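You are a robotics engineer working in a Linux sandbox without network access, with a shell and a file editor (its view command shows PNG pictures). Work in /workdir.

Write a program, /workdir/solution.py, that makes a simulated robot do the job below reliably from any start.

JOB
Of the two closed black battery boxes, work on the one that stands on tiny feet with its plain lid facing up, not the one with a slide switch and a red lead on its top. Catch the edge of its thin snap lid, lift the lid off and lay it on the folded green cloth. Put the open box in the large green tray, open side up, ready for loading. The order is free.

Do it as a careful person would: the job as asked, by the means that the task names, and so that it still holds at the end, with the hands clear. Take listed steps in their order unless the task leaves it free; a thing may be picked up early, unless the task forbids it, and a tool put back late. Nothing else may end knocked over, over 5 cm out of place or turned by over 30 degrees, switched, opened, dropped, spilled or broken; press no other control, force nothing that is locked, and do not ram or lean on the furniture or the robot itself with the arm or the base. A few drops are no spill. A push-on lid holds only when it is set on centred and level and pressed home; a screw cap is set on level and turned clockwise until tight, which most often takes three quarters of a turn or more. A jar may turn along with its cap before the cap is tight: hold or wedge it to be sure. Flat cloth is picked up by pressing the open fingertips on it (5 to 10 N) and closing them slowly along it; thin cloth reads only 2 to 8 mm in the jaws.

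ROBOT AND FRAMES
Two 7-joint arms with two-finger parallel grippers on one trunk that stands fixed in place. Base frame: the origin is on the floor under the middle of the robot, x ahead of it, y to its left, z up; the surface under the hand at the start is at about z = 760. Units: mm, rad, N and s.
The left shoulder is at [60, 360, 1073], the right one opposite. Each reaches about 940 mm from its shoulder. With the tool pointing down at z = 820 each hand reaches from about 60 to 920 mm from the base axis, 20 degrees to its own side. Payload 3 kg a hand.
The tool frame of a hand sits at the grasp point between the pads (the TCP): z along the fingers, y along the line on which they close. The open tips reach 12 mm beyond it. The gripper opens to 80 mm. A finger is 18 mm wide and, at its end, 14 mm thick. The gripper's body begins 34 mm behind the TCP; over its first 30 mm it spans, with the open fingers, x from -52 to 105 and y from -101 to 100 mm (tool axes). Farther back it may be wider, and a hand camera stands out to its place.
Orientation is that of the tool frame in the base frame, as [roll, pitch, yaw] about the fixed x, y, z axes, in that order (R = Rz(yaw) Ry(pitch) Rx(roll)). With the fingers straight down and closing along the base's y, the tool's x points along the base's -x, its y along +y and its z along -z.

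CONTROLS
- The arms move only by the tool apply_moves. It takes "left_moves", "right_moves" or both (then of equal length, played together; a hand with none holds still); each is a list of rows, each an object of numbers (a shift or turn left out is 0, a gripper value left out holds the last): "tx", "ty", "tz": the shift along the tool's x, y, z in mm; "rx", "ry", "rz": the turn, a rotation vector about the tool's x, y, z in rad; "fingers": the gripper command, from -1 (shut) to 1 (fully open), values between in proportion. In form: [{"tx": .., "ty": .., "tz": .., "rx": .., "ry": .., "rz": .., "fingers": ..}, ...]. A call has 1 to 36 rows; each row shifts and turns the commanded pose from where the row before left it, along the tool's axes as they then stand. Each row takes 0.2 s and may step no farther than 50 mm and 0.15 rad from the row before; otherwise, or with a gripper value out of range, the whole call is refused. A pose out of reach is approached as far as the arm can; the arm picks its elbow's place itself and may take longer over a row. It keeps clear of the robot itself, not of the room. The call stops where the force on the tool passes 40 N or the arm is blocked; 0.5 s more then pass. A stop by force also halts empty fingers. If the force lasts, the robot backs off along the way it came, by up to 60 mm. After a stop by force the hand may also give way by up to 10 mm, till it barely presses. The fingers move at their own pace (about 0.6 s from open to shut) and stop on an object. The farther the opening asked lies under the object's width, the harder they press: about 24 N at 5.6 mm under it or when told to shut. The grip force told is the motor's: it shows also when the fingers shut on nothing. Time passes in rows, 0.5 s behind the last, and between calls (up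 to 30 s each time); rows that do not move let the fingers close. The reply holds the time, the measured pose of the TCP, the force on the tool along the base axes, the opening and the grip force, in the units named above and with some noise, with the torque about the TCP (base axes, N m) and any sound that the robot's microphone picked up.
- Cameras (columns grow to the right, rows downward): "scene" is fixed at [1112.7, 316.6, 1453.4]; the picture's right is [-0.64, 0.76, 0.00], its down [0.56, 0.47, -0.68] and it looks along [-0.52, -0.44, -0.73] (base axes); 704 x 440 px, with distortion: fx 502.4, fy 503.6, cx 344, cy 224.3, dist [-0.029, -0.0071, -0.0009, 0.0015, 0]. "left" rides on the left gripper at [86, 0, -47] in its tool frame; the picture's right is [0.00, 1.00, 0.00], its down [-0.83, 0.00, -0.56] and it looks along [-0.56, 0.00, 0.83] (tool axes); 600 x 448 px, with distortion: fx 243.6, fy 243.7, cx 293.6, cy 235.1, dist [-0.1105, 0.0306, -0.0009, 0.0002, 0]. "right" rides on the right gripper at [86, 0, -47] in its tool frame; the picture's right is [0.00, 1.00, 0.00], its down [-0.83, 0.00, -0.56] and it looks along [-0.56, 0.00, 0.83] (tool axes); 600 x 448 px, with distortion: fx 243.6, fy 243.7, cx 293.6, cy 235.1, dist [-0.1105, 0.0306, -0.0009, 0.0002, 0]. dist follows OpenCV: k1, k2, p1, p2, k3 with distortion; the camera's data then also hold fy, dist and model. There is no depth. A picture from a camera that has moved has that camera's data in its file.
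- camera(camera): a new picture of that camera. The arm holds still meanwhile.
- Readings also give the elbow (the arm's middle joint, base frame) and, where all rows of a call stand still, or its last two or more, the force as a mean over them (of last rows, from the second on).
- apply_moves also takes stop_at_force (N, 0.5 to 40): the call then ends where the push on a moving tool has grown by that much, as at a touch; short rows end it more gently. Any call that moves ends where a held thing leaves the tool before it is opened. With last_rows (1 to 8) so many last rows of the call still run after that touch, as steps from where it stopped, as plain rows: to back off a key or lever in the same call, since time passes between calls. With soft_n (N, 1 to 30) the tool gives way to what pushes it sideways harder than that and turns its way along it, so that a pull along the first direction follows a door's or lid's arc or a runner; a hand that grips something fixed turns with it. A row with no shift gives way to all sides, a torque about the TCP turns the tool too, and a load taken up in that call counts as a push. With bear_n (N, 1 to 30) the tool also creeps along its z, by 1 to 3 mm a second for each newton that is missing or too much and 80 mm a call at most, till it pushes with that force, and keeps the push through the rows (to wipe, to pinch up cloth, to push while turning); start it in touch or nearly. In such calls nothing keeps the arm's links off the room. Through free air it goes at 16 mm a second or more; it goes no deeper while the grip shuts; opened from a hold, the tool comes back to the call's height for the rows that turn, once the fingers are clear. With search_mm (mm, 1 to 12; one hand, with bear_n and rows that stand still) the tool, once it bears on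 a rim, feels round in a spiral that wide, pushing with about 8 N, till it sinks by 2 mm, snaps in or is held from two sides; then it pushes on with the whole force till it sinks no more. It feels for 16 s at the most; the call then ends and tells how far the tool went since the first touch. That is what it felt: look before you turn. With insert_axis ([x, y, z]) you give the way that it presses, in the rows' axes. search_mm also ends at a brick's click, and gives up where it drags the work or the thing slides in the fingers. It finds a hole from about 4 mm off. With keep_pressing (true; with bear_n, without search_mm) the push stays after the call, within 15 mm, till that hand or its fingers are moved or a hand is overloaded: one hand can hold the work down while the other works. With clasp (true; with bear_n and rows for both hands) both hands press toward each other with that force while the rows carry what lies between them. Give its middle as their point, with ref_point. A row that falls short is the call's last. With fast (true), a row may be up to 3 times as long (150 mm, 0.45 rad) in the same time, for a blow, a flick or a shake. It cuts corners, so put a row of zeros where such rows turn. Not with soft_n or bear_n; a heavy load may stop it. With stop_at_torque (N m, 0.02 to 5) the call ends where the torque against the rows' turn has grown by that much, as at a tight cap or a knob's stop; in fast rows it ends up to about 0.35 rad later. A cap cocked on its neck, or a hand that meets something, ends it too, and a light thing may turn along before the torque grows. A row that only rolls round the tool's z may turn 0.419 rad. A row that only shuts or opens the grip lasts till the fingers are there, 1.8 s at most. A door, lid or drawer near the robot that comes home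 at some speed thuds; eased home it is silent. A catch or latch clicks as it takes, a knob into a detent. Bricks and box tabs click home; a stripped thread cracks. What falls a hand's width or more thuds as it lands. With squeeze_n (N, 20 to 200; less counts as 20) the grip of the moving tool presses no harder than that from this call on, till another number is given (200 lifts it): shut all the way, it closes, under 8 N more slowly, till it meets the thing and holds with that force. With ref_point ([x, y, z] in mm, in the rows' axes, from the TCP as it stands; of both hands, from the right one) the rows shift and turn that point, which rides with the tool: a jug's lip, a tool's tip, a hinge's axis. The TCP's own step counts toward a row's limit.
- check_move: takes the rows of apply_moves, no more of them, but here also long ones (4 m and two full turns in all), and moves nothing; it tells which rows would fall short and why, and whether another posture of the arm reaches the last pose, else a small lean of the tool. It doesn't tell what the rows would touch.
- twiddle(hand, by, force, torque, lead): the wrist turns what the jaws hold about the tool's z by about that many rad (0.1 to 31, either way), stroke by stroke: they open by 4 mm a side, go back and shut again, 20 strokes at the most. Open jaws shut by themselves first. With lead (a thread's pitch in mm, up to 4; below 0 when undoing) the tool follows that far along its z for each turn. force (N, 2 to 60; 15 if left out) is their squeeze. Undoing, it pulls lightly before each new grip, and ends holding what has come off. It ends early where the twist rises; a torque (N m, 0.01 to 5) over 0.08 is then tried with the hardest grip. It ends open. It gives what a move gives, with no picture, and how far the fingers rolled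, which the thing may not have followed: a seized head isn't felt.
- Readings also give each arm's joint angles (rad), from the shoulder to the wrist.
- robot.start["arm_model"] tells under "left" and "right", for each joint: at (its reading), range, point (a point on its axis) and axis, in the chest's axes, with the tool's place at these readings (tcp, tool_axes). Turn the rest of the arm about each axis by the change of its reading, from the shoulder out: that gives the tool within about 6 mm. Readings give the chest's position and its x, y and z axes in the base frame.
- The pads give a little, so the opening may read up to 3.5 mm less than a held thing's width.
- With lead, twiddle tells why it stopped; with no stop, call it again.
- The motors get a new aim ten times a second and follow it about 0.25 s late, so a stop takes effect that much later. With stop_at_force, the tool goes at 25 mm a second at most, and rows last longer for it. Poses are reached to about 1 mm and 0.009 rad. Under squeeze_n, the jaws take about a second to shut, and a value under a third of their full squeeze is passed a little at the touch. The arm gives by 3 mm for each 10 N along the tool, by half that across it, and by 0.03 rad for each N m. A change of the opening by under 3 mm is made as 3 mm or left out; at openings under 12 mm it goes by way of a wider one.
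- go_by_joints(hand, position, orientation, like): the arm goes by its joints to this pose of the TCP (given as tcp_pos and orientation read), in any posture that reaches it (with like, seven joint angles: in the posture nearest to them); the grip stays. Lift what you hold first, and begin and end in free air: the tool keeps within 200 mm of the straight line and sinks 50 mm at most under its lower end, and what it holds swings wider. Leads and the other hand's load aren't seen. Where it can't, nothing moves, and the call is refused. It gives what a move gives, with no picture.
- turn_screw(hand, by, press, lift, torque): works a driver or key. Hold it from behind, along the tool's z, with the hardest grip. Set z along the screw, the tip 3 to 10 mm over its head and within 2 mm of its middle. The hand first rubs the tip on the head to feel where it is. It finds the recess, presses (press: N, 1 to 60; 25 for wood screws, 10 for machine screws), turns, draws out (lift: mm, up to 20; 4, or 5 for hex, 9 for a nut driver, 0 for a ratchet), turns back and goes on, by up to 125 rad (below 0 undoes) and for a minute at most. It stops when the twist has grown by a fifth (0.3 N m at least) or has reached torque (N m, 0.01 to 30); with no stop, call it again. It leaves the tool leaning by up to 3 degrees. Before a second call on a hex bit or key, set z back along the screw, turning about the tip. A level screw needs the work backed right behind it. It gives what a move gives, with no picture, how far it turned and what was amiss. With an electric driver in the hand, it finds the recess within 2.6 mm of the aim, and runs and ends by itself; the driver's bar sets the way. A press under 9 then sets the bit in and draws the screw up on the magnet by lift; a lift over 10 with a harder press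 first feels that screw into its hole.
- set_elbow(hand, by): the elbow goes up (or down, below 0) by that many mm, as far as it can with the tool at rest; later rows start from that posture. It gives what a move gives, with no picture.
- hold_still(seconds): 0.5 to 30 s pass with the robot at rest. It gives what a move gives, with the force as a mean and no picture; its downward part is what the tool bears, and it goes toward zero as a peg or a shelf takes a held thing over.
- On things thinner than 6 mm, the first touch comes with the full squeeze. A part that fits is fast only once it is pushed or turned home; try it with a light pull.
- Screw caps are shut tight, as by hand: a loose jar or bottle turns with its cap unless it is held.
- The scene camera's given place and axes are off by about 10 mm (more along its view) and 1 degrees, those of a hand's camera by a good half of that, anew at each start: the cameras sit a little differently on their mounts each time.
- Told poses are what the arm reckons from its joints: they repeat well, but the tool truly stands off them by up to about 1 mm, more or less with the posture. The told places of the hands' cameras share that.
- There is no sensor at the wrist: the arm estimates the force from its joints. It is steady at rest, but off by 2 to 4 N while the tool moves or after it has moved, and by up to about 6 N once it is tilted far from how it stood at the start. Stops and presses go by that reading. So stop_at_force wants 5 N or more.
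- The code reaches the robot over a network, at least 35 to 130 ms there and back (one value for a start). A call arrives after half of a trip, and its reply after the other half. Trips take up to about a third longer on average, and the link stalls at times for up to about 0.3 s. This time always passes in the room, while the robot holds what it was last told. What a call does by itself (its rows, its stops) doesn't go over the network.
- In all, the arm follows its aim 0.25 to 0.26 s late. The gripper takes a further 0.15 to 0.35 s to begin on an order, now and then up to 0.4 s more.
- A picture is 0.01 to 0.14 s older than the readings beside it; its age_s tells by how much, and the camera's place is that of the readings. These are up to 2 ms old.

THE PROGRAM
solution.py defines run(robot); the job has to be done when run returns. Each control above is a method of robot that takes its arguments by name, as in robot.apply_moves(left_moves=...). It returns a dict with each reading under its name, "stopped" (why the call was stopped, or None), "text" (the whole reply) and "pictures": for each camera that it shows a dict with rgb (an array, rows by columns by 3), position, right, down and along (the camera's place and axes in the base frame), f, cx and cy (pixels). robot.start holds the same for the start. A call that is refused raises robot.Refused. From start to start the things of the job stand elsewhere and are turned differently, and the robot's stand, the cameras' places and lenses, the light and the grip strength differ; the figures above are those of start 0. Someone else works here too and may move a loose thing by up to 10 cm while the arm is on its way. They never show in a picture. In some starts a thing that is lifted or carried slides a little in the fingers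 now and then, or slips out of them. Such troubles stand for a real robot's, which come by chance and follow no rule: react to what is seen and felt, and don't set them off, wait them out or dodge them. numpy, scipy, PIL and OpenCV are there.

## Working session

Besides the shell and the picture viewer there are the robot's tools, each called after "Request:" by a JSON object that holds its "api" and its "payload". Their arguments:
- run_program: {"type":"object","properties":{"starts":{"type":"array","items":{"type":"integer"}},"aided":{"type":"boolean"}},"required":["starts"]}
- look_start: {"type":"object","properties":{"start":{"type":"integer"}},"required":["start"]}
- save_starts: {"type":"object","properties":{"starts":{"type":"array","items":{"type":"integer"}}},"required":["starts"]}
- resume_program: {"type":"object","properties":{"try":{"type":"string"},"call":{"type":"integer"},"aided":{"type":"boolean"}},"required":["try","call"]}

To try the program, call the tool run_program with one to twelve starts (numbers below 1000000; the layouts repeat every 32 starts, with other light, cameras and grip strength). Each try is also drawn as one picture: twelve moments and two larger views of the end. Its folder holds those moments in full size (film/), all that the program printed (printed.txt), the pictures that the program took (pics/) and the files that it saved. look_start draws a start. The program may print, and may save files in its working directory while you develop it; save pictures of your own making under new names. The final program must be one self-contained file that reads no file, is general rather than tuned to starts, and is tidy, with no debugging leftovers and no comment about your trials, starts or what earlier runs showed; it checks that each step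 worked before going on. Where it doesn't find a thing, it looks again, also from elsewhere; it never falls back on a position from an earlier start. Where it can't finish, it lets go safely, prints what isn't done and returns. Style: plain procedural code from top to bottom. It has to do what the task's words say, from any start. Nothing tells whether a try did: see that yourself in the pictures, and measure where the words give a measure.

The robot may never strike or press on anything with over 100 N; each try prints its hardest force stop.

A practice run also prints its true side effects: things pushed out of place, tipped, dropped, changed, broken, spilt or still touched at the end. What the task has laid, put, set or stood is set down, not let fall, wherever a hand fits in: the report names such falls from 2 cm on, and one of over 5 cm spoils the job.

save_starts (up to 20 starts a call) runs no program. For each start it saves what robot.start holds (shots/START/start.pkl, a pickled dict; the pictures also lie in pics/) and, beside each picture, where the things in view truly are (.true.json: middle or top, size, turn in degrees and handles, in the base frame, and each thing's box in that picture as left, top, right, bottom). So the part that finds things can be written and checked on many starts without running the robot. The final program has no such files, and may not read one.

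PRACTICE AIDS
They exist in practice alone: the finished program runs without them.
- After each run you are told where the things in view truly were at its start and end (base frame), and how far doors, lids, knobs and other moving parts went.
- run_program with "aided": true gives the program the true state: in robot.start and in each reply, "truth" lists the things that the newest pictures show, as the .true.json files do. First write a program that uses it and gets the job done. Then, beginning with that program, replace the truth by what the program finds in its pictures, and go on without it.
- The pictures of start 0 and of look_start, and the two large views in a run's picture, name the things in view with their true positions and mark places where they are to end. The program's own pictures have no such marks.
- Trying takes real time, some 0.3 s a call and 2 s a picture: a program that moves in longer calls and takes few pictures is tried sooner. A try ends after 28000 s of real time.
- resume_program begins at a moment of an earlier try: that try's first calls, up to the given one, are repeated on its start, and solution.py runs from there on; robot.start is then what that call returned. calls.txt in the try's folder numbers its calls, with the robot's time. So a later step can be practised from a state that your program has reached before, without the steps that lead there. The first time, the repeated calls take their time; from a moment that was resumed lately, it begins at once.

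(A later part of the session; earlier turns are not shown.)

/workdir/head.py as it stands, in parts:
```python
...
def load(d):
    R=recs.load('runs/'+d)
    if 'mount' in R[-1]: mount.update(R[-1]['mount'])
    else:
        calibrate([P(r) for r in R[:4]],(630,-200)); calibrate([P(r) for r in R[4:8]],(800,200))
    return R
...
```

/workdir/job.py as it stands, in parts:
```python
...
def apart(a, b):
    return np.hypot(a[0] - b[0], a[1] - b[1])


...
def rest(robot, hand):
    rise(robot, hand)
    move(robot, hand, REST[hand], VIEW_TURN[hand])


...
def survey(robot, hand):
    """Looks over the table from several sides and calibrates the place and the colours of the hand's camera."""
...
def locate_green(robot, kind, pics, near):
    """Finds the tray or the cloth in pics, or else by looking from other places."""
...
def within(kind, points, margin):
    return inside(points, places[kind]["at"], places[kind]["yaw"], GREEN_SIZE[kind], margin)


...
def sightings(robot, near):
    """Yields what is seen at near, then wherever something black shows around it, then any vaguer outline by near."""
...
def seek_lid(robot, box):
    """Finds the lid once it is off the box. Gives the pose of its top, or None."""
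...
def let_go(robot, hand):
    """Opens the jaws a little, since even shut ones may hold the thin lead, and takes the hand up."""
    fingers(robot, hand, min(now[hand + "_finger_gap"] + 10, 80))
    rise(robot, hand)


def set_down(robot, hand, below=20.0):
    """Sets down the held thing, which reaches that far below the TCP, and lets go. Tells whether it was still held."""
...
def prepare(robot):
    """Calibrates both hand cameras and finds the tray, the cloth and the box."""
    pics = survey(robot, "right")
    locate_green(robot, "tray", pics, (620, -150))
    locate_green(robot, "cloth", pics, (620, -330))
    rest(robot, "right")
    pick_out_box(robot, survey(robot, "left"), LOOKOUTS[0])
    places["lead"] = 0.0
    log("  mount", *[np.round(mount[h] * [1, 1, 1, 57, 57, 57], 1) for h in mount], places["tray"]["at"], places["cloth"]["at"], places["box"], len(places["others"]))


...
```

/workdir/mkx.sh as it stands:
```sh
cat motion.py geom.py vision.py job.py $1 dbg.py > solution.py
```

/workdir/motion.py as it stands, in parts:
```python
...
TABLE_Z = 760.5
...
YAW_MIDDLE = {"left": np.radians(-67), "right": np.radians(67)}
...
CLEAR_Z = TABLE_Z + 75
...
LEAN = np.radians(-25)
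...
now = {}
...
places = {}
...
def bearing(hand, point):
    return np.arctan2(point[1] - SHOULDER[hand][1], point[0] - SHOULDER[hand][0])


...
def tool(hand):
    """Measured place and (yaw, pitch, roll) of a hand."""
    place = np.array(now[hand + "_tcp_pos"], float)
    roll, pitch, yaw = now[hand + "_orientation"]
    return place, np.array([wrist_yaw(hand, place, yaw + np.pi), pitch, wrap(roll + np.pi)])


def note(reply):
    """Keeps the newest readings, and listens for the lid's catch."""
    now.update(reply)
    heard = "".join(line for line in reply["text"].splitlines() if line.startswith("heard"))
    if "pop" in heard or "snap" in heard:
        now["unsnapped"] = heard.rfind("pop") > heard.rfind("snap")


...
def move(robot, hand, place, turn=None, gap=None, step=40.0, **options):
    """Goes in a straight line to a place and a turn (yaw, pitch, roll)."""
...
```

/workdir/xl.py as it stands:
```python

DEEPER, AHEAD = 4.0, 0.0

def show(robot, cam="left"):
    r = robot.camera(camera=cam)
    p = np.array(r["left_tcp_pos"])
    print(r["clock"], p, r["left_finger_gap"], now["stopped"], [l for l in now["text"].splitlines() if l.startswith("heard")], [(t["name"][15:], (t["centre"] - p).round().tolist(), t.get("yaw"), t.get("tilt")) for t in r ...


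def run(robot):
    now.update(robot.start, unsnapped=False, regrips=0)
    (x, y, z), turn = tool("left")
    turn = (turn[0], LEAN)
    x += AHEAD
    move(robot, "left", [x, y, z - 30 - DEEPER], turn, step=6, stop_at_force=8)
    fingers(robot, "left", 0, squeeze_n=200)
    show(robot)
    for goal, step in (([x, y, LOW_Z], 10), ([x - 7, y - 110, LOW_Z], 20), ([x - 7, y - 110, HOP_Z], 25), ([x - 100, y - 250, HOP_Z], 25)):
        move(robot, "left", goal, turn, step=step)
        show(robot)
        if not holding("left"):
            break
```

Request:
{"api": "resume_program", "payload": {"try": "073_start171", "call": 24, "aided": true}}

```text
start 171: the program crashed; ended at 48 s after 3 calls; force stops 0; side effects: table mat is still touched; box a is still touched; box a/cap is still touched; picture: runs/077_start171/film.png
truly, at the start (base frame, mm): footed battery box middle [864.0, 123.0, 770.0], turned -94.0 degrees; folded cleaning cloth middle [695.0, -375.0, 770.0], turned -60.0 degrees; kit tray top [667.0, -133.0, 762.0], turned -36.0 degrees; kit tray middle [667.0, -133.0, 774.0], turned -36.0 degrees; propeller middle [558.0, -566.0, 804.0], turned to 0.0 degrees (shut 0.0, open 360.0); motor module middle [550.0, -560.0, 780.0], turned -90.0 degrees; lamp module middle [650.0, -560.0, 775.0], turned -90.0 degrees; red button cap middle [873.0, -273.0, 773.0], slid to -0.0 (shut 0.0, open 0.0); green button cap middle [881.0, -293.0, 773.0], slid to -0.0 (shut 0.0, open 0.0); red jumper wire middle [715.0, 312.0, 762.0]; voltmeter module middle [750.0, -560.0, 771.0], turned -90.0 degrees; push button middle [881.0, -293.0, 765.0], turned -40.0 degrees; purple nine volt battery middle [747.0, 216.0, 769.0], turned -89.0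 degrees; alkaline battery middle [748.0, 239.0, 768.0], turned 3.0 degrees; alkaline battery middle [748.0, 253.0, 768.0], turned 3.0 degrees; red jumper wire middle [729.0, 314.0, 762.0]
truly, at the end (base frame, mm): footed battery box middle [864.0, 122.0, 771.0], turned -95.0 degrees; folded cleaning cloth middle [695.0, -375.0, 770.0], turned -60.0 degrees; kit tray top [667.0, -133.0, 762.0], turned -36.0 degrees; footed battery box lid middle [864.0, 122.0, 780.0], turned -95.0 degrees; red battery lead middle [893.0, 117.0, 766.0]; black battery lead middle [896.0, 115.0, 765.0]; yellow button cap middle [881.0, 164.0, 773.0], slid to -0.0 (shut 0.0, open 0.0); push button middle [881.0, 164.0, 764.0], turned -5.0 degrees; footed box plug middle [903.0, 94.0, 763.0], turned -91.0 degrees; nine volt holder middle [784.0, 125.0, 771.0], turned -99.0 degrees; yellow button cap middle [881.0, 178.0, 773.0], slid to -0.0 (shut 0.0, open 0.0); push button middle [881.0, 178.0, 764.0], turned -4.0 degrees; red holder lead middle [795.0, 95.0, 764.0]; black holder lead middle [794.0, 94.0, 764.0]; flat battery box middle [789.0, 177.0, 771.0], turned 86.0 degrees; table mat middle [850.0, 200.0, 761.0], turned -90.0 degrees
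truly, parts that move: propeller turns from 0 (shut) to 360 (open) degrees: 0 at the start, 0 to 0 on the way, 0 at the end; red button cap slides from 0 (shut) to 0 (open) mm: -0 at the start, -0 to -0 on the way, -0 at the end; green button cap slides from 0 (shut) to 0 (open) mm: -0 at the start, -0 to -0 on the way, -0 at the end; blue button cap slides from 0 (shut) to 0 (open) mm: -0 at the start, -0 to -0 on the way, -0 at the end; yellow button cap slides from 0 (shut) to 0 (open) mm: -0 at the start, -0 to -0 on the way, -0 at the end
Traceback (most recent call last):
  File "solution.py", line 1065, in run
    show(robot)
    ~~~~^^^^^^^
  File "solution.py", line 1054, in show
    p = np.array(r["left_tcp_pos"])
                 ~^^^^^^^^^^^^^^^^
KeyError: 'left_tcp_pos'
```

```bash
cd /workdir; sed -i 's/p = np.array(r\["left_tcp_pos"\])/p = np.array(now["left_tcp_pos"])/; s/print(r\["clock"\], p, r\["left_finger_gap"\]/print(now["clock"], p, now["left_finger_gap"]/' xl.py
cat motion.py geom.py vision.py job.py xl.py | grep -v "^ *log(" > solution.py
```

```text
(no output)
```

Request:
{"api": "resume_program", "payload": {"try": "073_start171", "call": 24, "aided": true}}

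```text
start 171: the program ran to its end; ended at 57 s after 11 calls; force stops 0; side effects: box a is still touched; box a/cap is still touched; picture: runs/078_start171/film.png
truly, at the start (base frame, mm): footed battery box middle [864.0, 123.0, 770.0], turned -94.0 degrees; folded cleaning cloth middle [695.0, -375.0, 770.0], turned -60.0 degrees; kit tray top [667.0, -133.0, 762.0], turned -36.0 degrees; kit tray middle [667.0, -133.0, 774.0], turned -36.0 degrees; propeller middle [558.0, -566.0, 804.0], turned to 0.0 degrees (shut 0.0, open 360.0); motor module middle [550.0, -560.0, 780.0], turned -90.0 degrees; lamp module middle [650.0, -560.0, 775.0], turned -90.0 degrees; red button cap middle [873.0, -273.0, 773.0], slid to -0.0 (shut 0.0, open 0.0); green button cap middle [881.0, -293.0, 773.0], slid to -0.0 (shut 0.0, open 0.0); red jumper wire middle [715.0, 312.0, 762.0]; voltmeter module middle [750.0, -560.0, 771.0], turned -90.0 degrees; push button middle [881.0, -293.0, 765.0], turned -40.0 degrees; purple nine volt battery middle [747.0, 216.0, 769.0], turned -89.0 degrees; alkaline battery middle [748.0, 239.0, 768.0], turned 3.0 degrees; alkaline battery middle [748.0, 253.0, 768.0], turned 3.0 degrees; red jumper wire middle [729.0, 314.0, 762.0]
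truly, at the end (base frame, mm): footed battery box middle [764.0, -128.0, 926.0], turned -94.0 degrees; folded cleaning cloth middle [695.0, -375.0, 770.0], turned -60.0 degrees; kit tray top [667.0, -133.0, 762.0], turned -36.0 degrees; footed battery box lid middle [764.0, -128.0, 935.0], turned -94.0 degrees; red battery lead middle [809.0, -122.0, 886.0]; black battery lead middle [811.0, -122.0, 884.0]; footed box plug middle [798.0, -143.0, 822.0], turned 115.0 degrees; kit tray middle [667.0, -133.0, 774.0], turned -36.0 degrees; propeller middle [558.0, -566.0, 804.0], turned to 0.0 degrees (shut 0.0, open 360.0); worn grey nine volt battery middle [921.0, -130.0, 768.0], turned -76.0 degrees; motor module middle [550.0, -560.0, 780.0], turned -90.0 degrees; red button cap middle [873.0, -273.0, 773.0], slid to -0.0 (shut 0.0, open 0.0); push button middle [873.0, -273.0, 765.0], turned -78.0 degrees; green button cap middle [881.0, -293.0, 773.0], slid to -0.0 (shut 0.0, open 0.0); blue button cap middle [903.0, -278.0, 773.0], slid to -0.0 (shut 0.0, open 0.0); push button middle [881.0, -293.0, 765.0], turned -40.0 degrees
truly, parts that move: propeller turns from 0 (shut) to 360 (open) degrees: 0 at the start, 0 to 0 on the way, 0 at the end; red button cap slides from 0 (shut) to 0 (open) mm: -0 at the start, -0 to -0 on the way, -0 at the end; green button cap slides from 0 (shut) to 0 (open) mm: -0 at the start, -0 to -0 on the way, -0 at the end; yellow button cap slides from 0 (shut) to 0 (open) mm: -0 at the start, -0 to -0 on the way, -0 at the end; blue button cap slides from 0 (shut) to 0 (open) mm: -0 at the start, -0 to -0 on the way, -0 at the end
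47.5 [853.1 123.1 775.7] 32.8 None [] [('box', [11.0, -1.0, -5.0], -95.0, 1), ('box lid', [11.0, -1.0, 4.0], -95.0, 1)]
49.6 [853.  123.3 820.6] 32.8 None ['heard: pop'] [('box', [11.0, -1.0, -6.0], -95.0, 1), ('box lid', [11.0, -1.0, 4.0], -95.0, 1)]
51.9 [847.   12.7 821.7] 32.8 None [] [('box', [11.0, -2.0, -5.0], -95.0, 1), ('box lid', [11.0, -2.0, 4.0], -95.0, 1)]
54.0 [846.9  12.7 930.5] 32.8 None [] [('box', [11.0, -2.0, -6.0], -95.0, 1), ('box lid', [11.0, -2.0, 4.0], -95.0, 1)]
56.5 [ 753.2 -127.2  930.8] 32.5 None [] [('box', [11.0, -1.0, -5.0], -94.0, 1), ('box lid', [11.0, -1.0, 4.0], -94.0, 1)]
```

```bash
cd /workdir; sed -i 's/^DEEPER, AHEAD = .*/DEEPER, AHEAD = 0.0, 0.0/' xl.py
cat motion.py geom.py vision.py job.py xl.py | grep -v "^ *log(" > solution.py
```

```text
(no output)
```

Request:
{"api": "resume_program", "payload": {"try": "073_start171", "call": 24, "aided": true}}

```text
start 171: the program ran to its end; ended at 57 s after 11 calls; force stops 0; side effects: box a is still touched; box a/cap is still touched; picture: runs/079_start171/film.png
truly, at the start (base frame, mm): footed battery box middle [864.0, 123.0, 770.0], turned -94.0 degrees; folded cleaning cloth middle [695.0, -375.0, 770.0], turned -60.0 degrees; kit tray top [667.0, -133.0, 762.0], turned -36.0 degrees; kit tray middle [667.0, -133.0, 774.0], turned -36.0 degrees; propeller middle [558.0, -566.0, 804.0], turned to 0.0 degrees (shut 0.0, open 360.0); motor module middle [550.0, -560.0, 780.0], turned -90.0 degrees; lamp module middle [650.0, -560.0, 775.0], turned -90.0 degrees; red button cap middle [873.0, -273.0, 773.0], slid to -0.0 (shut 0.0, open 0.0); green button cap middle [881.0, -293.0, 773.0], slid to -0.0 (shut 0.0, open 0.0); red jumper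 wire middle [715.0, 312.0, 762.0]; voltmeter module middle [750.0, -560.0, 771.0], turned -90.0 degrees; push button middle [881.0, -293.0, 765.0], turned -40.0 degrees; purple nine volt battery middle [747.0, 216.0, 769.0], turned -89.0 degrees; alkaline battery middle [748.0, 239.0, 768.0], turned 3.0 degrees; alkaline battery middle [748.0, 253.0, 768.0], turned 3.0 degrees; red jumper wire middle [729.0, 314.0, 762.0]
truly, at the end (base frame, mm): footed battery box middle [764.0, -127.0, 921.0], turned -94.0 degrees; folded cleaning cloth middle [695.0, -375.0, 770.0], turned -60.0 degrees; kit tray top [667.0, -133.0, 762.0], turned -36.0 degrees; footed battery box lid middle [764.0, -127.0, 931.0], turned -94.0 degrees; red battery lead middle [808.0, -121.0, 883.0]; black battery lead middle [810.0, -121.0, 880.0]; footed box plug middle [801.0, -145.0, 819.0], turned 127.0 degrees; kit tray middle [667.0, -133.0, 774.0], turned -36.0 degrees; propeller middle [558.0, -566.0, 804.0], turned to 0.0 degrees (shut 0.0, open 360.0); worn grey nine volt battery middle [921.0, -130.0, 768.0], turned -76.0 degrees; motor module middle [550.0, -560.0, 780.0], turned -90.0 degrees; red button cap middle [873.0, -273.0, 773.0], slid to -0.0 (shut 0.0, open 0.0); push button middle [873.0, -273.0, 765.0], turned -78.0 degrees; green button cap middle [881.0, -293.0, 773.0], slid to -0.0 (shut 0.0, open 0.0); blue button cap middle [903.0, -278.0, 773.0], slid to -0.0 (shut 0.0, open 0.0); push button middle [881.0, -293.0, 765.0], turned -40.0 degrees
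truly, parts that move: propeller turns from 0 (shut) to 360 (open) degrees: 0 at the start, 0 to 0 on the way, 0 at the end; red button cap slides from 0 (shut) to 0 (open) mm: -0 at the start, -0 to -0 on the way, -0 at the end; green button cap slides from 0 (shut) to 0 (open) mm: -0 at the start, -0 to -0 on the way, -0 at the end; yellow button cap slides from 0 (shut) to 0 (open) mm: -0 at the start, -0 to -0 on the way, -0 at the end; blue button cap slides from 0 (shut) to 0 (open) mm: -0 at the start, -0 to -0 on the way, -0 at the end
47.9 [853.1 123.3 778.9] 32.5 None [] [('box', [11.0, -1.0, -9.0], -94.0, 0), ('box lid', [11.0, -1.0, 0.0], -94.0, 0)]
50.0 [853.4 122.8 821.5] 32.5 None [] [('box', [11.0, -1.0, -10.0], -94.0, 0), ('box lid', [11.0, -1.0, 0.0], -94.0, 0)]
52.3 [846.9  13.  820.7] 32.5 None [] [('box', [11.0, -1.0, -9.0], -94.0, 1), ('box lid', [11.0, -1.0, 0.0], -94.0, 1)]
54.4 [846.3  12.6 930.8] 32.5 None [] [('box', [11.0, -2.0, -9.0], -94.0, 0), ('box lid', [11.0, -2.0, 0.0], -94.0, 0)]
56.9 [ 753.9 -126.5  930.5] 32.5 None [] [('box', [10.0, -0.0, -10.0], -94.0, 0), ('box lid', [10.0, -0.0, 0.0], -94.0, 0)]
```

```bash
cd /workdir
cat > slides.py <<'E'
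import glob,re,ast,numpy as np
n=0
for f in sorted(glob.glob('runs/0[4-7]*/log.txt')):
    if int(f[5:8])<48: continue
    L=open(f).read().splitlines(); tcp=None; base=None; out=[]
    for l in L:
        m=re.match(r'(\d+) ([lr]) (\S+) [\d.]+ (\[.*?\]) (\[.*?\]) \[.*?\] g ([\d.]+) ([\d.]+)',l)
        if m:
            if 'move_box' in m[3]:
                tcp=np.array(ast.literal_eval(m[4])); ori=ast.literal_eval(m[5]); gap=float(m[6])
                if 'held thing left' in l: out.append(f'{m[1]}{m[2]} LOST z{tcp[2]:.0f} {m[3][9:]}')
                if 'grip_box' in m[3] or 'let_go' in m[3]: base=None
            else: tcp=None; base=None
            continue
        m=re.match(r"(\d+) PIC \d+ ([lr]) (\S+) .*?\('box', (\[.*?\]), (-?\d+), (\d+)\)",l)
        if m and tcp is not None and 'move_box' in m[3] and 'grip_box' not in m[3]:
            d=np.array(ast.literal_eval(m[4]))-tcp; yaw=ori[2]
            rel=np.array([d[0]*np.cos(yaw)+d[1]*np.sin(yaw),d[2],int(m[6])])
            if base is None: base=rel; n+=1
            elif np.abs(rel-base)[:2].max()>2.5 or abs(rel[2]-base[2])>8: out.append(f'{m[1]}{m[2]} slid {(rel-base).round().tolist()} z{tcp[2]:.0f}'); base=rel
    if out: print(f[5:-8],' | '.join(out))
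print(n,'carries')
E
python3 slides.py | cut -c1-230
```

```text
048_start100 31l slid [-0.0, 38.0, 5.0] z930
048_start101 31l slid [-1.0, 39.0, 0.0] z930
048_start102 31l slid [0.0, 40.0, 0.0] z930
048_start103 31l slid [-72.0, -111.0, 0.0] z930 | 122r slid [1.0, 63.0, 0.0] z931
048_start104 31l slid [1.0, 40.0, 1.0] z932
048_start105 31l slid [0.0, 40.0, 1.0] z931
048_start96 34l LOST z822  | 49l slid [0.0, 39.0, 0.0] z930 | 77r slid [0.0, 64.0, 0.0] z931 | 99r slid [-1.0, 65.0, 0.0] z929 | 129r slid [3.0, 64.0, 0.0] z931 | 159r slid [0.0, 62.0, 0.0] z930 | 189r slid [-3.0, 66.0, 0.0] z929 
048_start97 31l slid [0.0, 40.0, 0.0] z930
048_start98 28l LOST z821  | 236l LOST z822  | 329l slid [3.0, 38.0, 0.0] z930
048_start99 31l slid [2.0, 39.0, 1.0] z930
053_start107 60l LOST z820 hoist
053_start108 28l LOST z821 hoist | 56l LOST z821 hoist | 68l LOST z822 hoist | 80l LOST z823 hoist | 93l slid [-5.0, -3.0, 21.0] z828
053_start112 28l LOST z821 hoist | 42l LOST z821 hoist
053_start98 60l LOST z818 hoist | 95l slid [-2.0, -4.0, 5.0] z931
054_start108 65l slid [-16.0, -10.0, -178.0] z946
057_start115 28l LOST z822 hoist
058_start108 29l slid [-3.0, -13.0, 20.0] z821
058_start13 33l slid [-2.0, -4.0, 6.0] z930
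058_start20 222l slid [-8.0, -11.0, -175.0] z930 | 249r LOST z821 hoist | 271r slid [0.0, 4.0, 9.0] z821 | 289l slid [-13.0, -16.0, -170.0] z931
058_start43 28l LOST z810 hoist | 44l slid [-4.0, -17.0, 37.0] z821
059_start20 116r slid [-2.0, -6.0, -16.0] z826
067_start1 28l LOST z822 hoist
068_start2 93l slid [-13.0, -9.0, -170.0] z930
068_start4 31l slid [-4.0, -18.0, 44.0] z821
069_start17 134l slid [-7.0, -12.0, -177.0] z930
069_start19 159l slid [-8.0, -12.0, -177.0] z931
069_start22 281r slid [-0.0, -3.0, -3.0] z931 | 297l slid [-7.0, -4.0, -169.0] z929
069_start24 86l slid [-9.0, -9.0, -179.0] z930
069_start4 196r slid [-2.0, -4.0, 15.0] z823 | 214l slid [6.0, -5.0, -164.0] z931
160 carries
```

```bash
cd /workdir; cat > solution.py <<'E'
def run(robot):
    print([l for l in robot.start["text"].splitlines() if l.startswith(("clock", "left_tcp", "left_finger", "left_gripper", "heard", "stopped"))])
    r = robot.camera(camera="left")
    print([(t["name"], t["centre"], t.get("yaw"), t.get("tilt")) for t in r.get("truth", []) if "footed" in t["name"]])
E
```

```text
(no output)
```

Request:
{"api": "resume_program", "payload": {"try": "072_start158", "call": 43, "aided": true}}

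```text
start 158: the program ran to its end; ended at 64 s after 1 calls; force stops 0; side effects: box a is still touched; box a/cap is still touched; picture: runs/080_start158/film.png
truly, at the start (base frame, mm): footed battery box middle [864.0, 73.0, 770.0], turned -94.0 degrees; folded cleaning cloth middle [660.0, -418.0, 770.0], turned -86.0 degrees; kit tray top [633.0, -190.0, 763.0], turned -90.0 degrees; red jumper wire middle [715.0, 262.0, 762.0]; black jumper wire middle [720.0, 303.0, 762.0]; red jumper wire middle [729.0, 264.0, 762.0]; alkaline battery middle [748.0, 203.0, 768.0], turned 3.0 degrees; orange jumper wire middle [736.0, 304.0, 762.0]; alkaline battery middle [748.0, 189.0, 768.0], turned 3.0 degrees; green jumper wire middle [742.0, 308.0, 762.0]; purple nine volt battery middle [747.0, 166.0, 769.0], turned -89.0 degrees; kit tray middle [633.0, -190.0, 775.0], turned -90.0 degrees; white jumper wire middle [748.0, 303.0, 762.0]; blue jumper wire middle [755.0, 308.0, 762.0]; yellow jumper wire middle [761.0, 298.0, 762.0]; microphone board middle [797.0, 200.0, 766.0], turned -90.0 degrees
truly, at the end (base frame, mm): footed battery box middle [640.0, -165.0, 828.0], turned 177.0 degrees; folded cleaning cloth middle [660.0, -418.0, 770.0], turned -86.0 degrees; kit tray top [633.0, -190.0, 763.0], turned -90.0 degrees; footed battery box lid middle [640.0, -165.0, 838.0], turned 177.0 degrees; red battery lead middle [653.0, -222.0, 804.0]; black battery lead middle [652.0, -223.0, 802.0]; kit tray middle [633.0, -190.0, 775.0], turned -90.0 degrees; footed box plug middle [629.0, -234.0, 766.0], turned -97.0 degrees; propeller middle [558.0, -616.0, 804.0], turned to 0.0 degrees (shut 0.0, open 360.0); barrel plug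 middle [750.0, 53.0, 766.0], turned 107.0 degrees; motor module middle [550.0, -610.0, 780.0], turned -90.0 degrees; nine volt holder middle [784.0, 75.0, 771.0], turned -99.0 degrees; worn grey nine volt battery middle [921.0, -180.0, 768.0], turned -76.0 degrees; lamp module middle [650.0, -610.0, 775.0], turned -90.0 degrees; red battery lead middle [765.0, 102.0, 771.0]; red button cap middle [873.0, -323.0, 773.0], slid to -0.0 (shut 0.0, open 0.0)
truly, parts that move: propeller turns from 0 (shut) to 360 (open) degrees: 0 at the start, 0 to 0 on the way, 0 at the end; yellow button cap slides from 0 (shut) to 0 (open) mm: -0 at the start, -0 to -0 on the way, -0 at the end; red button cap slides from 0 (shut) to 0 (open) mm: -0 at the start, -0 to -0 on the way, -0 at the end; green button cap slides from 0 (shut) to 0 (open) mm: -0 at the start, -0 to -0 on the way, -0 at the end; blue button cap slides from 0 (shut) to 0 (open) mm: -0 at the start, -0 to -0 on the way, -0 at the end
['clock: 64.1', 'left_tcp_pos: [640.7, -154.9, 836.3]', 'left_finger_gap: 32.8', 'left_gripper_force: 25.4']
[('footed battery box', [640.0, -165.0, 828.0], 177.0, 0), ('footed battery box lid', [640.0, -165.0, 838.0], 177.0, 0), ('footed box plug', [629.0, -234.0, 766.0], -97.0, 93)]
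```

Request:
{"api": "resume_program", "payload": {"try": "072_start158", "call": 46, "aided": true}}

```text
start 158: the program ran to its end; ended at 71 s after 1 calls; force stops 0; side effects: box a tipped; picture: runs/081_start158/film.png
truly, at the start (base frame, mm): footed battery box middle [864.0, 73.0, 770.0], turned -94.0 degrees; folded cleaning cloth middle [660.0, -418.0, 770.0], turned -86.0 degrees; kit tray top [633.0, -190.0, 763.0], turned -90.0 degrees; red jumper wire middle [715.0, 262.0, 762.0]; black jumper wire middle [720.0, 303.0, 762.0]; red jumper wire middle [729.0, 264.0, 762.0]; alkaline battery middle [748.0, 203.0, 768.0], turned 3.0 degrees; orange jumper wire middle [736.0, 304.0, 762.0]; alkaline battery middle [748.0, 189.0, 768.0], turned 3.0 degrees; green jumper wire middle [742.0, 308.0, 762.0]; purple nine volt battery middle [747.0, 166.0, 769.0], turned -89.0 degrees; kit tray middle [633.0, -190.0, 775.0], turned -90.0 degrees; white jumper wire middle [748.0, 303.0, 762.0]; blue jumper wire middle [755.0, 308.0, 762.0]; yellow jumper wire middle [761.0, 298.0, 762.0]; microphone board middle [797.0, 200.0, 766.0], turned -90.0 degrees
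truly, at the end (base frame, mm): footed battery box middle [642.0, -182.0, 783.0], turned -44.0 degrees; folded cleaning cloth middle [660.0, -418.0, 770.0], turned -86.0 degrees; kit tray top [633.0, -190.0, 763.0], turned -90.0 degrees; footed battery box lid middle [633.0, -186.0, 783.0], turned -43.0 degrees; kit tray middle [633.0, -190.0, 775.0], turned -90.0 degrees; red battery lead middle [663.0, -220.0, 784.0]; black battery lead middle [663.0, -220.0, 784.0]; footed box plug middle [636.0, -229.0, 769.0], turned -176.0 degrees; propeller middle [558.0, -616.0, 804.0], turned to 0.0 degrees (shut 0.0, open 360.0); barrel plug middle [750.0, 53.0, 766.0], turned 107.0 degrees; motor module middle [550.0, -610.0, 780.0], turned -90.0 degrees; nine volt holder middle [784.0, 75.0, 771.0], turned -99.0 degrees; worn grey nine volt battery middle [921.0, -180.0, 768.0], turned -76.0 degrees; red battery lead middle [765.0, 102.0, 771.0]; black battery lead middle [767.0, 104.0, 770.0]; red button cap middle [873.0, -323.0, 773.0], slid to -0.0 (shut 0.0, open 0.0)
truly, parts that move: propeller turns from 0 (shut) to 360 (open) degrees: 0 at the start, 0 to 0 on the way, 0 at the end; red button cap slides from 0 (shut) to 0 (open) mm: -0 at the start, -0 to -0 on the way, -0 at the end
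['clock: 70.7', 'left_tcp_pos: [637.4, -154.6, 783.6]', 'left_finger_gap: 42.5', 'left_gripper_force: 0.0', 'heard: snap']
[('footed battery box', [645.0, -176.0, 780.0], -158.0, 80), ('footed battery box lid', [636.0, -180.0, 782.0], -160.0, 80), ('footed box plug', [633.0, -227.0, 769.0], -134.0, 101)]
```

```bash
cd /workdir; cat > xl.py <<'E'


def run(robot):
    now.update(robot.start, unsnapped=False, regrips=0)
    skip = ("right", "chest", "left_torque", "left_mean", "left_force", "left_finger", "left_gripper", "left_elbow")
    print([l for l in now["text"].splitlines() if not l.startswith(skip)])
    print([(j["range"]) for j in robot.start["arm_model"]["left"]["joints"]] if "arm_model" in robot.start else None)
    turn = tool("left")[1]
    for goal in ([633, -132, TABLE_Z + 42],) * 2:
        move(robot, "left", goal, (turn[0], LEAN), step=15)
        print([l for l in now["text"].splitlines() if not l.startswith(skip)])
E
cat motion.py geom.py vision.py job.py xl.py | grep -v "^ *log(" > solution.py; python3 - <<'E'
import pickle
s=pickle.load(open('/workdir/shots/0/start.pkl','rb'))
m=s['arm_model']['left']; print(m.keys() if hasattr(m,'keys') else type(m)); print(str(m)[:1500])
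E
```

```text
dict_keys(['at', 'range', 'point', 'axis', 'slides', 'tcp', 'tool_axes'])
{'at': [0.17296, 0.15045, 0.08936, 1.88688, -0.01571, 1.1041, 0.26843], 'range': [[-2.86234, 2.86234], [-1.72788, 1.72788], [-2.86234, 2.86234], [0.10472, 3.03687], [-2.86234, 2.86234], [-0.57596, 3.12414], [-3.64774, 2.07694]], 'point': [[60.0, 360.0, 0.0], [60.0, 360.0, 0.0], [106.7, 351.8, 312.4], [185.4, 330.6, 300.1], [552.3, 231.1, 201.3], [552.3, 231.1, 201.3], [637.2, 207.9, 94.4]], 'axis': [[0.0, 0.0, -1.0], [0.1721, 0.9851, 0.0], [-0.1476, 0.0258, -0.9887], [0.2583, 0.966, -0.0134], [-0.8615, 0.2366, 0.4493], [0.2651, 0.9642, 0.0006], [-0.0009, -0.0004, 1.0]], 'slides': [False, False, False, False, False, False, False], 'tcp': [637.3, 207.9, -5.6], 'tool_axes': [[-1.0, -0.0001, -0.0009], [-0.0001, 1.0, 0.0004], [0.0009, 0.0004, -1.0]]}
```

```bash
cd /workdir; sed -i '/arm_model/d' xl.py; cat motion.py geom.py vision.py job.py xl.py | grep -v "^ *log(" > solution.py
```

```text
(no output)
```

Request:
{"api": "resume_program", "payload": {"try": "072_start158", "call": 42}}

```text
start 158: the program ran to its end; ended at 66 s after 2 calls; force stops 0; side effects: box a is still touched; box a/cap is still touched; picture: runs/082_start158/film.png
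truly, at the start (base frame, mm): footed battery box middle [864.0, 73.0, 770.0], turned -94.0 degrees; folded cleaning cloth middle [660.0, -418.0, 770.0], turned -86.0 degrees; kit tray top [633.0, -190.0, 763.0], turned -90.0 degrees; red jumper wire middle [715.0, 262.0, 762.0]; black jumper wire middle [720.0, 303.0, 762.0]; red jumper wire middle [729.0, 264.0, 762.0]; alkaline battery middle [748.0, 203.0, 768.0], turned 3.0 degrees; orange jumper wire middle [736.0, 304.0, 762.0]; alkaline battery middle [748.0, 189.0, 768.0], turned 3.0 degrees; green jumper wire middle [742.0, 308.0, 762.0]; purple nine volt battery middle [747.0, 166.0, 769.0], turned -89.0 degrees; kit tray middle [633.0, -190.0, 775.0], turned -90.0 degrees; white jumper wire middle [748.0, 303.0, 762.0]; blue jumper wire middle [755.0, 308.0, 762.0]; yellow jumper wire middle [761.0, 298.0, 762.0]; microphone board middle [797.0, 200.0, 766.0], turned -90.0 degrees
truly, at the end (base frame, mm): footed battery box middle [633.0, -142.0, 794.0], turned 177.0 degrees; folded cleaning cloth middle [660.0, -418.0, 770.0], turned -86.0 degrees; kit tray top [633.0, -190.0, 763.0], turned -90.0 degrees; footed battery box lid middle [633.0, -142.0, 804.0], turned 177.0 degrees; kit tray middle [633.0, -190.0, 775.0], turned -90.0 degrees; red battery lead middle [649.0, -205.0, 786.0]; black battery lead middle [648.0, -205.0, 782.0]; footed box plug middle [630.0, -227.0, 766.0], turned -100.0 degrees; barrel plug middle [750.0, 53.0, 766.0], turned 107.0 degrees; propeller middle [558.0, -616.0, 804.0], turned to 0.0 degrees (shut 0.0, open 360.0); black holder lead middle [794.0, 44.0, 764.0]; motor module middle [550.0, -610.0, 780.0], turned -90.0 degrees; nine volt holder middle [784.0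, 75.0, 771.0], turned -99.0 degrees; red battery lead middle [765.0, 102.0, 771.0]; black battery lead middle [767.0, 104.0, 770.0]; lamp module middle [650.0, -610.0, 775.0], turned -90.0 degrees
truly, parts that move: propeller turns from 0 (shut) to 360 (open) degrees: 0 at the start, 0 to 0 on the way, 0 at the end; yellow button cap slides from 0 (shut) to 0 (open) mm: -0 at the start, -0 to -0 on the way, -0 at the end; red button cap slides from 0 (shut) to 0 (open) mm: -0 at the start, -0 to -0 on the way, -0 at the end; green button cap slides from 0 (shut) to 0 (open) mm: -0 at the start, -0 to -0 on the way, -0 at the end; blue button cap slides from 0 (shut) to 0 (open) mm: -0 at the start, -0 to -0 on the way, -0 at the end
['clock: 63.3', 'left_tcp_pos: [640.7, -154.9, 836.3]', 'left_orientation: [-3.138, -0.426, -1.621]', 'left_joint angles: [-0.145, 1.723, 1.559, 1.309, -1.518, 1.14, -3.643]', "left joints allow a turn about the tool's z of: [0.0, -5.76]"]
['clock: 65.0', 'left_tcp_pos: [633.4, -131.8, 802.3]', 'left_orientation: [-3.138, -0.426, -1.621]', 'left_joint angles: [-0.22, 1.723, 1.471, 1.393, -1.508, 1.063, -3.636]', "left joints allow a turn about the tool's z of: [0.0, -5.76]"]
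['clock: 66.2', 'left_tcp_pos: [633.4, -131.8, 802.3]', 'left_orientation: [-3.138, -0.426, -1.621]', 'left_joint angles: [-0.22, 1.723, 1.471, 1.393, -1.508, 1.063, -3.636]', "left joints allow a turn about the tool's z of: [0.0, -5.76]"]
```

```bash
cd /workdir
cat > depth.py <<'E'
import glob,re,ast,numpy as np
Z=[];rows=[]
for f in sorted(glob.glob('runs/0[5-6]*/log.txt')):
    if int(f[5:8]) not in (57,58,67,68,69): continue
    L=open(f).read().splitlines()
    g=next((l for l in L if ' l move_box/grip_box/fingers' in l),None)
    if not g: continue
    P=lambda l: ast.literal_eval(re.search(r'\[.*?\]',l)[0])
    z=P(g)[2]; Z.append(z)
    i0=next((i for i,l in enumerate(L) if ' l move_box/stand_in_tray ' in l),None)
    if i0 is None: continue
    seq=[]
    for l in L[i0:]:
        if ' l move_box/stand_in_tray ' in l: seq.append(P(l)[2])
        elif 'let_go/fingers' in l: rel=P(l)[2]; break
    i1=L.index(l)
    g2=[l for l in L[:i1] if 'grip_box/fingers' in l][-1]
    nxt=next(l for l in L[i1:] if 'PIC' in l and "('box'," in l)
    m=re.search(r"\('box', (\[.*?\]), (-?\d+), (\d+)\)",nxt); b=ast.literal_eval(m[1])
    rows.append((f[5:-8],len(seq),seq[-1],round(rel-P(g2)[2],1),round(np.hypot(*(np.array(b[:2])-P(l)[:2]))),int(m[3])))
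print(np.round(np.percentile(Z,[0,10,25,50,75,90,100]),1))
print('name ncalls zlast release-grip dist tilt')
for r in rows:
    if r[1]>2 or r[3]>3 or r[4]>16 or r[5]>6: print(r)
print(len(rows), np.percentile([r[3] for r in rows],[10,50,90]))
E
python3 depth.py; grep -n "def stand_in_tray" -A24 job.py; grep -n "def seek_lid" -A12 job.py; grep -n "def move_box" -A18 job.py
```

```text
[776.9 777.5 777.8 778.2 778.6 779.  780.2]
name ncalls zlast release-grip dist tilt
('057_start115', 2, 802.3, -2.3, 47, 0)
('057_start117', 2, 802.4, 5.7, 11, 2)
('057_start120', 2, 802.3, 3.8, 10, 0)
('058_start13', 2, 801.9, 7.5, 10, 2)
('058_start20', 2, 802.6, 4.0, 10, 0)
('058_start31', 2, 803.0, 6.2, 8, 0)
('058_start45', 2, 803.2, 10.2, 7, 2)
('058_start60', 2, 803.2, 6.4, 11, 4)
('068_start1', 2, 802.7, 3.7, 10, 2)
('068_start14', 3, 802.8, 1.6, 11, 0)
('068_start4', 2, 802.7, 4.2, 8, 0)
('069_start24', 2, 802.6, 1.1, 29, 180)
50 [0.29 1.3  4.35]
381:def stand_in_tray(robot, hand, pitch):
382-    """Lays the plug of the box's hanging lead in one end of the tray and draws the box to the other."""
383-    flipped = np.cos(tool(hand)[1][0] - places["lead"]) < 0
384-    toward = np.radians(25) - np.pi * flipped
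385-    if hand == "left":
386-        toward = bearing(hand, places["tray"]["at"]) + np.radians(10)
387-    along = toward + wrap(places["tray"]["yaw"] - toward, np.pi)
388-    lead = along - np.radians(15)
389-    if hand == "left":
390-        lead = np.clip(lead, toward - np.radians(60), toward + np.radians(30))
391-    turn = (lead + np.pi * (flipped or hand == "left"), pitch)
392-    shift = BOX_GRIP[hand][0] * heading(turn[0])
393-    start = 70 * heading(along) + 15 * heading(along + np.pi / 2) - 36 * heading(lead) + shift
394-    places["lead"] = lead
395-    if not carry(robot, hand, "tray", start + [0, 0, HOP_Z], turn):
396-        return False
397-    along += wrap(places["tray"]["yaw"] - along, np.pi)
398-    goal = places["tray"]["at"] + (shift - 40 * heading(along) - 8 * heading(lead))[:2]
399-    for spot in np.linspace(tool(hand)[0][:2], goal, 10):
400-        if tool(hand)[0][2] > CLEAR_Z + 3 and not move(robot, hand, [*spot, CLEAR_Z], turn, step=15):
401-            return False
402-    return move(robot, hand, [*goal, TABLE_Z + 42], turn, step=15) and within("tray", tool(hand)[0], -30)
403-
404-
405-def turn_over(robot, giver, pitch):
194:def seek_lid(robot, box):
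195-    """Finds the lid once it is off the box. Gives the pose of its top, or None."""
196-    for things in sightings(robot, places.setdefault("lid", box)):
197-        for face, pose in things:
198-            if apart(pose, box) > 15 and face != "side" and (face == "plain" or apart(pose, places["lid"]) < 100):
199-                places["lid"] = pose
200-                return pose
201-    return None
202-
203-
204-def pick_out_box(robot, pics, near):
205-    """Tells the box with the plain lid from the other black things, and keeps the places of them all."""
206-    plain, dark = [], []
480:def move_box(robot, face, pose):
481-    """Stands the box in the tray, underside down. Tells whether it was held till it stood there."""
482-    hand, arrived = hand_for(pose), False
483-    pitch = grip_box(robot, hand, pose)
484-    if pitch is None:
485-        return False
486-    if hoist(robot, hand, pose, pitch):
487-        if face == "underside":
488-            hand, pitch = turn_over(robot, hand, pitch)
489-        arrived = holding(hand) and stand_in_tray(robot, hand, pitch)
490-        if holding(hand) and not arrived:
491-            bring_aside(robot, hand)
492-    places["box"] = np.array([*tool(hand)[0][:2], TABLE_Z + BOX[2], tool(hand)[1][0], 0, 0, BOX[1]])
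493-    return set_down(robot, hand, 34 if face == "side" else 20) and arrived
494-
495-
496-def underside_way(robot, pose):
497-    """Looks at both flanks of the box that lies on its side. Gives the way that the one with the switch faces."""
498-    yaw, unlike = grip_yaw("right", pose, pose[3]), {}
```

```bash
cd /workdir; python3 - <<'E'
s=open('job.py').read()
old=s[s.index("    for spot in np.linspace(tool(hand)[0][:2], goal, 10):"):s.index("def turn_over")]
new='''    way = [[*spot, CLEAR_Z] for spot in np.linspace(tool(hand)[0][:2], goal, 10)] + 3 * [[*goal, TABLE_Z + 42]]
    for spot in way:
        if tool(hand)[0][2] > spot[2] + 3:
            if not move(robot, hand, spot, turn, step=15):
                return False
            if tool(hand)[0][2] > spot[2] + 3:
                turn = (eased_yaw(hand), pitch)
    return within("tray", tool(hand)[0], -30)


'''
s=s.replace(old,new)
old=s[s.index("def seek_lid"):s.index("def pick_out_box")]
new='''def seek_lid(robot, box):
    """Finds the lid once it is off the box, also where the box has fallen. Gives the pose of its top, or None."""
    last = places.setdefault("lid", box)
    for near in [last, *[spot for spot in places["falls"] if apart(spot, last) > 100]]:
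        for things in sightings(robot, near):
            for face, pose in things:
                if apart(pose, box) > 15 and face != "side" and (face == "plain" or apart(pose, last) < 100):
                    places["lid"] = pose
                    return pose
    return None


'''
s=s.replace(old,new)
s=s.replace('''    return set_down(robot, hand, 34 if face == "side" else 20) and arrived
''','''    held = set_down(robot, hand, 34 if face == "side" else 20)
    if not held:
        places["falls"].append(places["box"])
    return held and arrived
''')
s=s.replace('''    places["lead"] = 0.0
''','''    places.update(lead=0.0, falls=[])
''')
open('job.py','w').write(s)
m=open('motion.py').read()
m=m.replace('''def note(reply):''','''def eased_yaw(hand):
    """The hand's yaw, rolled a little away from the nearer end of the wrist's range."""
    place, (yaw, _, _) = tool(hand)
    return yaw + 0.07 * np.sign(bearing(hand, place) + YAW_MIDDLE[hand] - yaw)


def note(reply):''')
open('motion.py','w').write(m)
E
cat > x16.py <<'E'


def prepare(robot):
    let_go(robot, "left")
    rest(robot, "left")
    pics = survey(robot, "right")
    locate_green(robot, "tray", pics, (620, -150))
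    locate_green(robot, "cloth", pics, (620, -330))
    rest(robot, "right")
    survey(robot, "left")
    places["box"] = np.array([847.0, 13, TABLE_Z + 19, np.pi, 0, 0, 32])
    places.update(lead=0.0, falls=[places["box"]], others=[np.array([789.0, 177]), np.array([784.0, 125])])
E
bash mkx.sh x16.py; python3 -c "import ast;ast.parse(open('/workdir/solution.py').read())"
```

```text
(no output)
```

Request:
{"api": "resume_program", "payload": {"try": "073_start171", "call": 33, "aided": true}}

```text
start 171: the program ran to its end; ended at 311 s after 180 calls; force stops 0; side effects: none; picture: runs/083_start171/film.png
truly, at the start (base frame, mm): footed battery box middle [864.0, 123.0, 770.0], turned -94.0 degrees; folded cleaning cloth middle [695.0, -375.0, 770.0], turned -60.0 degrees; kit tray top [667.0, -133.0, 762.0], turned -36.0 degrees; kit tray middle [667.0, -133.0, 774.0], turned -36.0 degrees; propeller middle [558.0, -566.0, 804.0], turned to 0.0 degrees (shut 0.0, open 360.0); motor module middle [550.0, -560.0, 780.0], turned -90.0 degrees; lamp module middle [650.0, -560.0, 775.0], turned -90.0 degrees; red button cap middle [873.0, -273.0, 773.0], slid to -0.0 (shut 0.0, open 0.0); green button cap middle [881.0, -293.0, 773.0], slid to -0.0 (shut 0.0, open 0.0); red jumper wire middle [715.0, 312.0, 762.0]; voltmeter module middle [750.0, -560.0, 771.0], turned -90.0 degrees; push button middle [881.0, -293.0, 765.0], turned -40.0 degrees; purple nine volt battery middle [747.0, 216.0, 769.0], turned -89.0 degrees; alkaline battery middle [748.0, 239.0, 768.0], turned 3.0 degrees; alkaline battery middle [748.0, 253.0, 768.0], turned 3.0 degrees; red jumper wire middle [729.0, 314.0, 762.0]
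truly, at the end (base frame, mm): footed battery box middle [630.0, -102.0, 771.0], turned -129.0 degrees; folded cleaning cloth middle [695.0, -375.0, 770.0], turned -60.0 degrees; kit tray top [667.0, -133.0, 762.0], turned -36.0 degrees; propeller middle [558.0, -566.0, 804.0], turned to 0.0 degrees (shut 0.0, open 360.0); motor module middle [550.0, -560.0, 780.0], turned -90.0 degrees; lamp module middle [650.0, -560.0, 775.0], turned -90.0 degrees; red jumper wire middle [715.0, 312.0, 762.0]; black jumper wire middle [720.0, 353.0, 762.0]; red jumper wire middle [729.0, 314.0, 762.0]; orange jumper wire middle [736.0, 354.0, 762.0]; green jumper wire middle [742.0, 358.0, 762.0]; white jumper wire middle [748.0, 353.0, 762.0]; alkaline battery middle [748.0, 253.0, 768.0], turned 3.0 degrees; blue jumper wire middle [755.0, 358.0, 762.0]; yellow jumper pin middle [759.0, 295.0, 763.0], turned -73.0 degrees; alkaline battery middle [748.0, 239.0, 768.0], turned 3.0 degrees
truly, parts that move: propeller turns from 0 (shut) to 360 (open) degrees: 0 at the start, 0 to 0 on the way, 0 at the end; red button cap slides from 0 (shut) to 0 (open) mm: -0 at the start, -0 to -0 on the way, -0 at the end; green button cap slides from 0 (shut) to 0 (open) mm: -0 at the start, -0 to -0 on the way, -0 at the end; yellow button cap slides from 0 (shut) to 0 (open) mm: -0 at the start, -0 to -0 on the way, -0 at the end; flat battery box switch slides from -3 (shut) to 0 (open) mm: -0 at the start, -0 to -0 on the way, -0 at the end; gas sensor trimmer turns from -120 (shut) to 120 (open) degrees: -0 at the start, -0 to -0 on the way, -0 at the end; blue button cap slides from 0 (shut) to 0 (open) mm: -0 at the start, -0 to -0 on the way, -0 at the end; white button cap slides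 from 0 (shut) to 0 (open) mm: -0 at the start, -0 to -0 on the way, -0 at the end
Done: the lid lies on the cloth
Done: the open box stands in the tray
```

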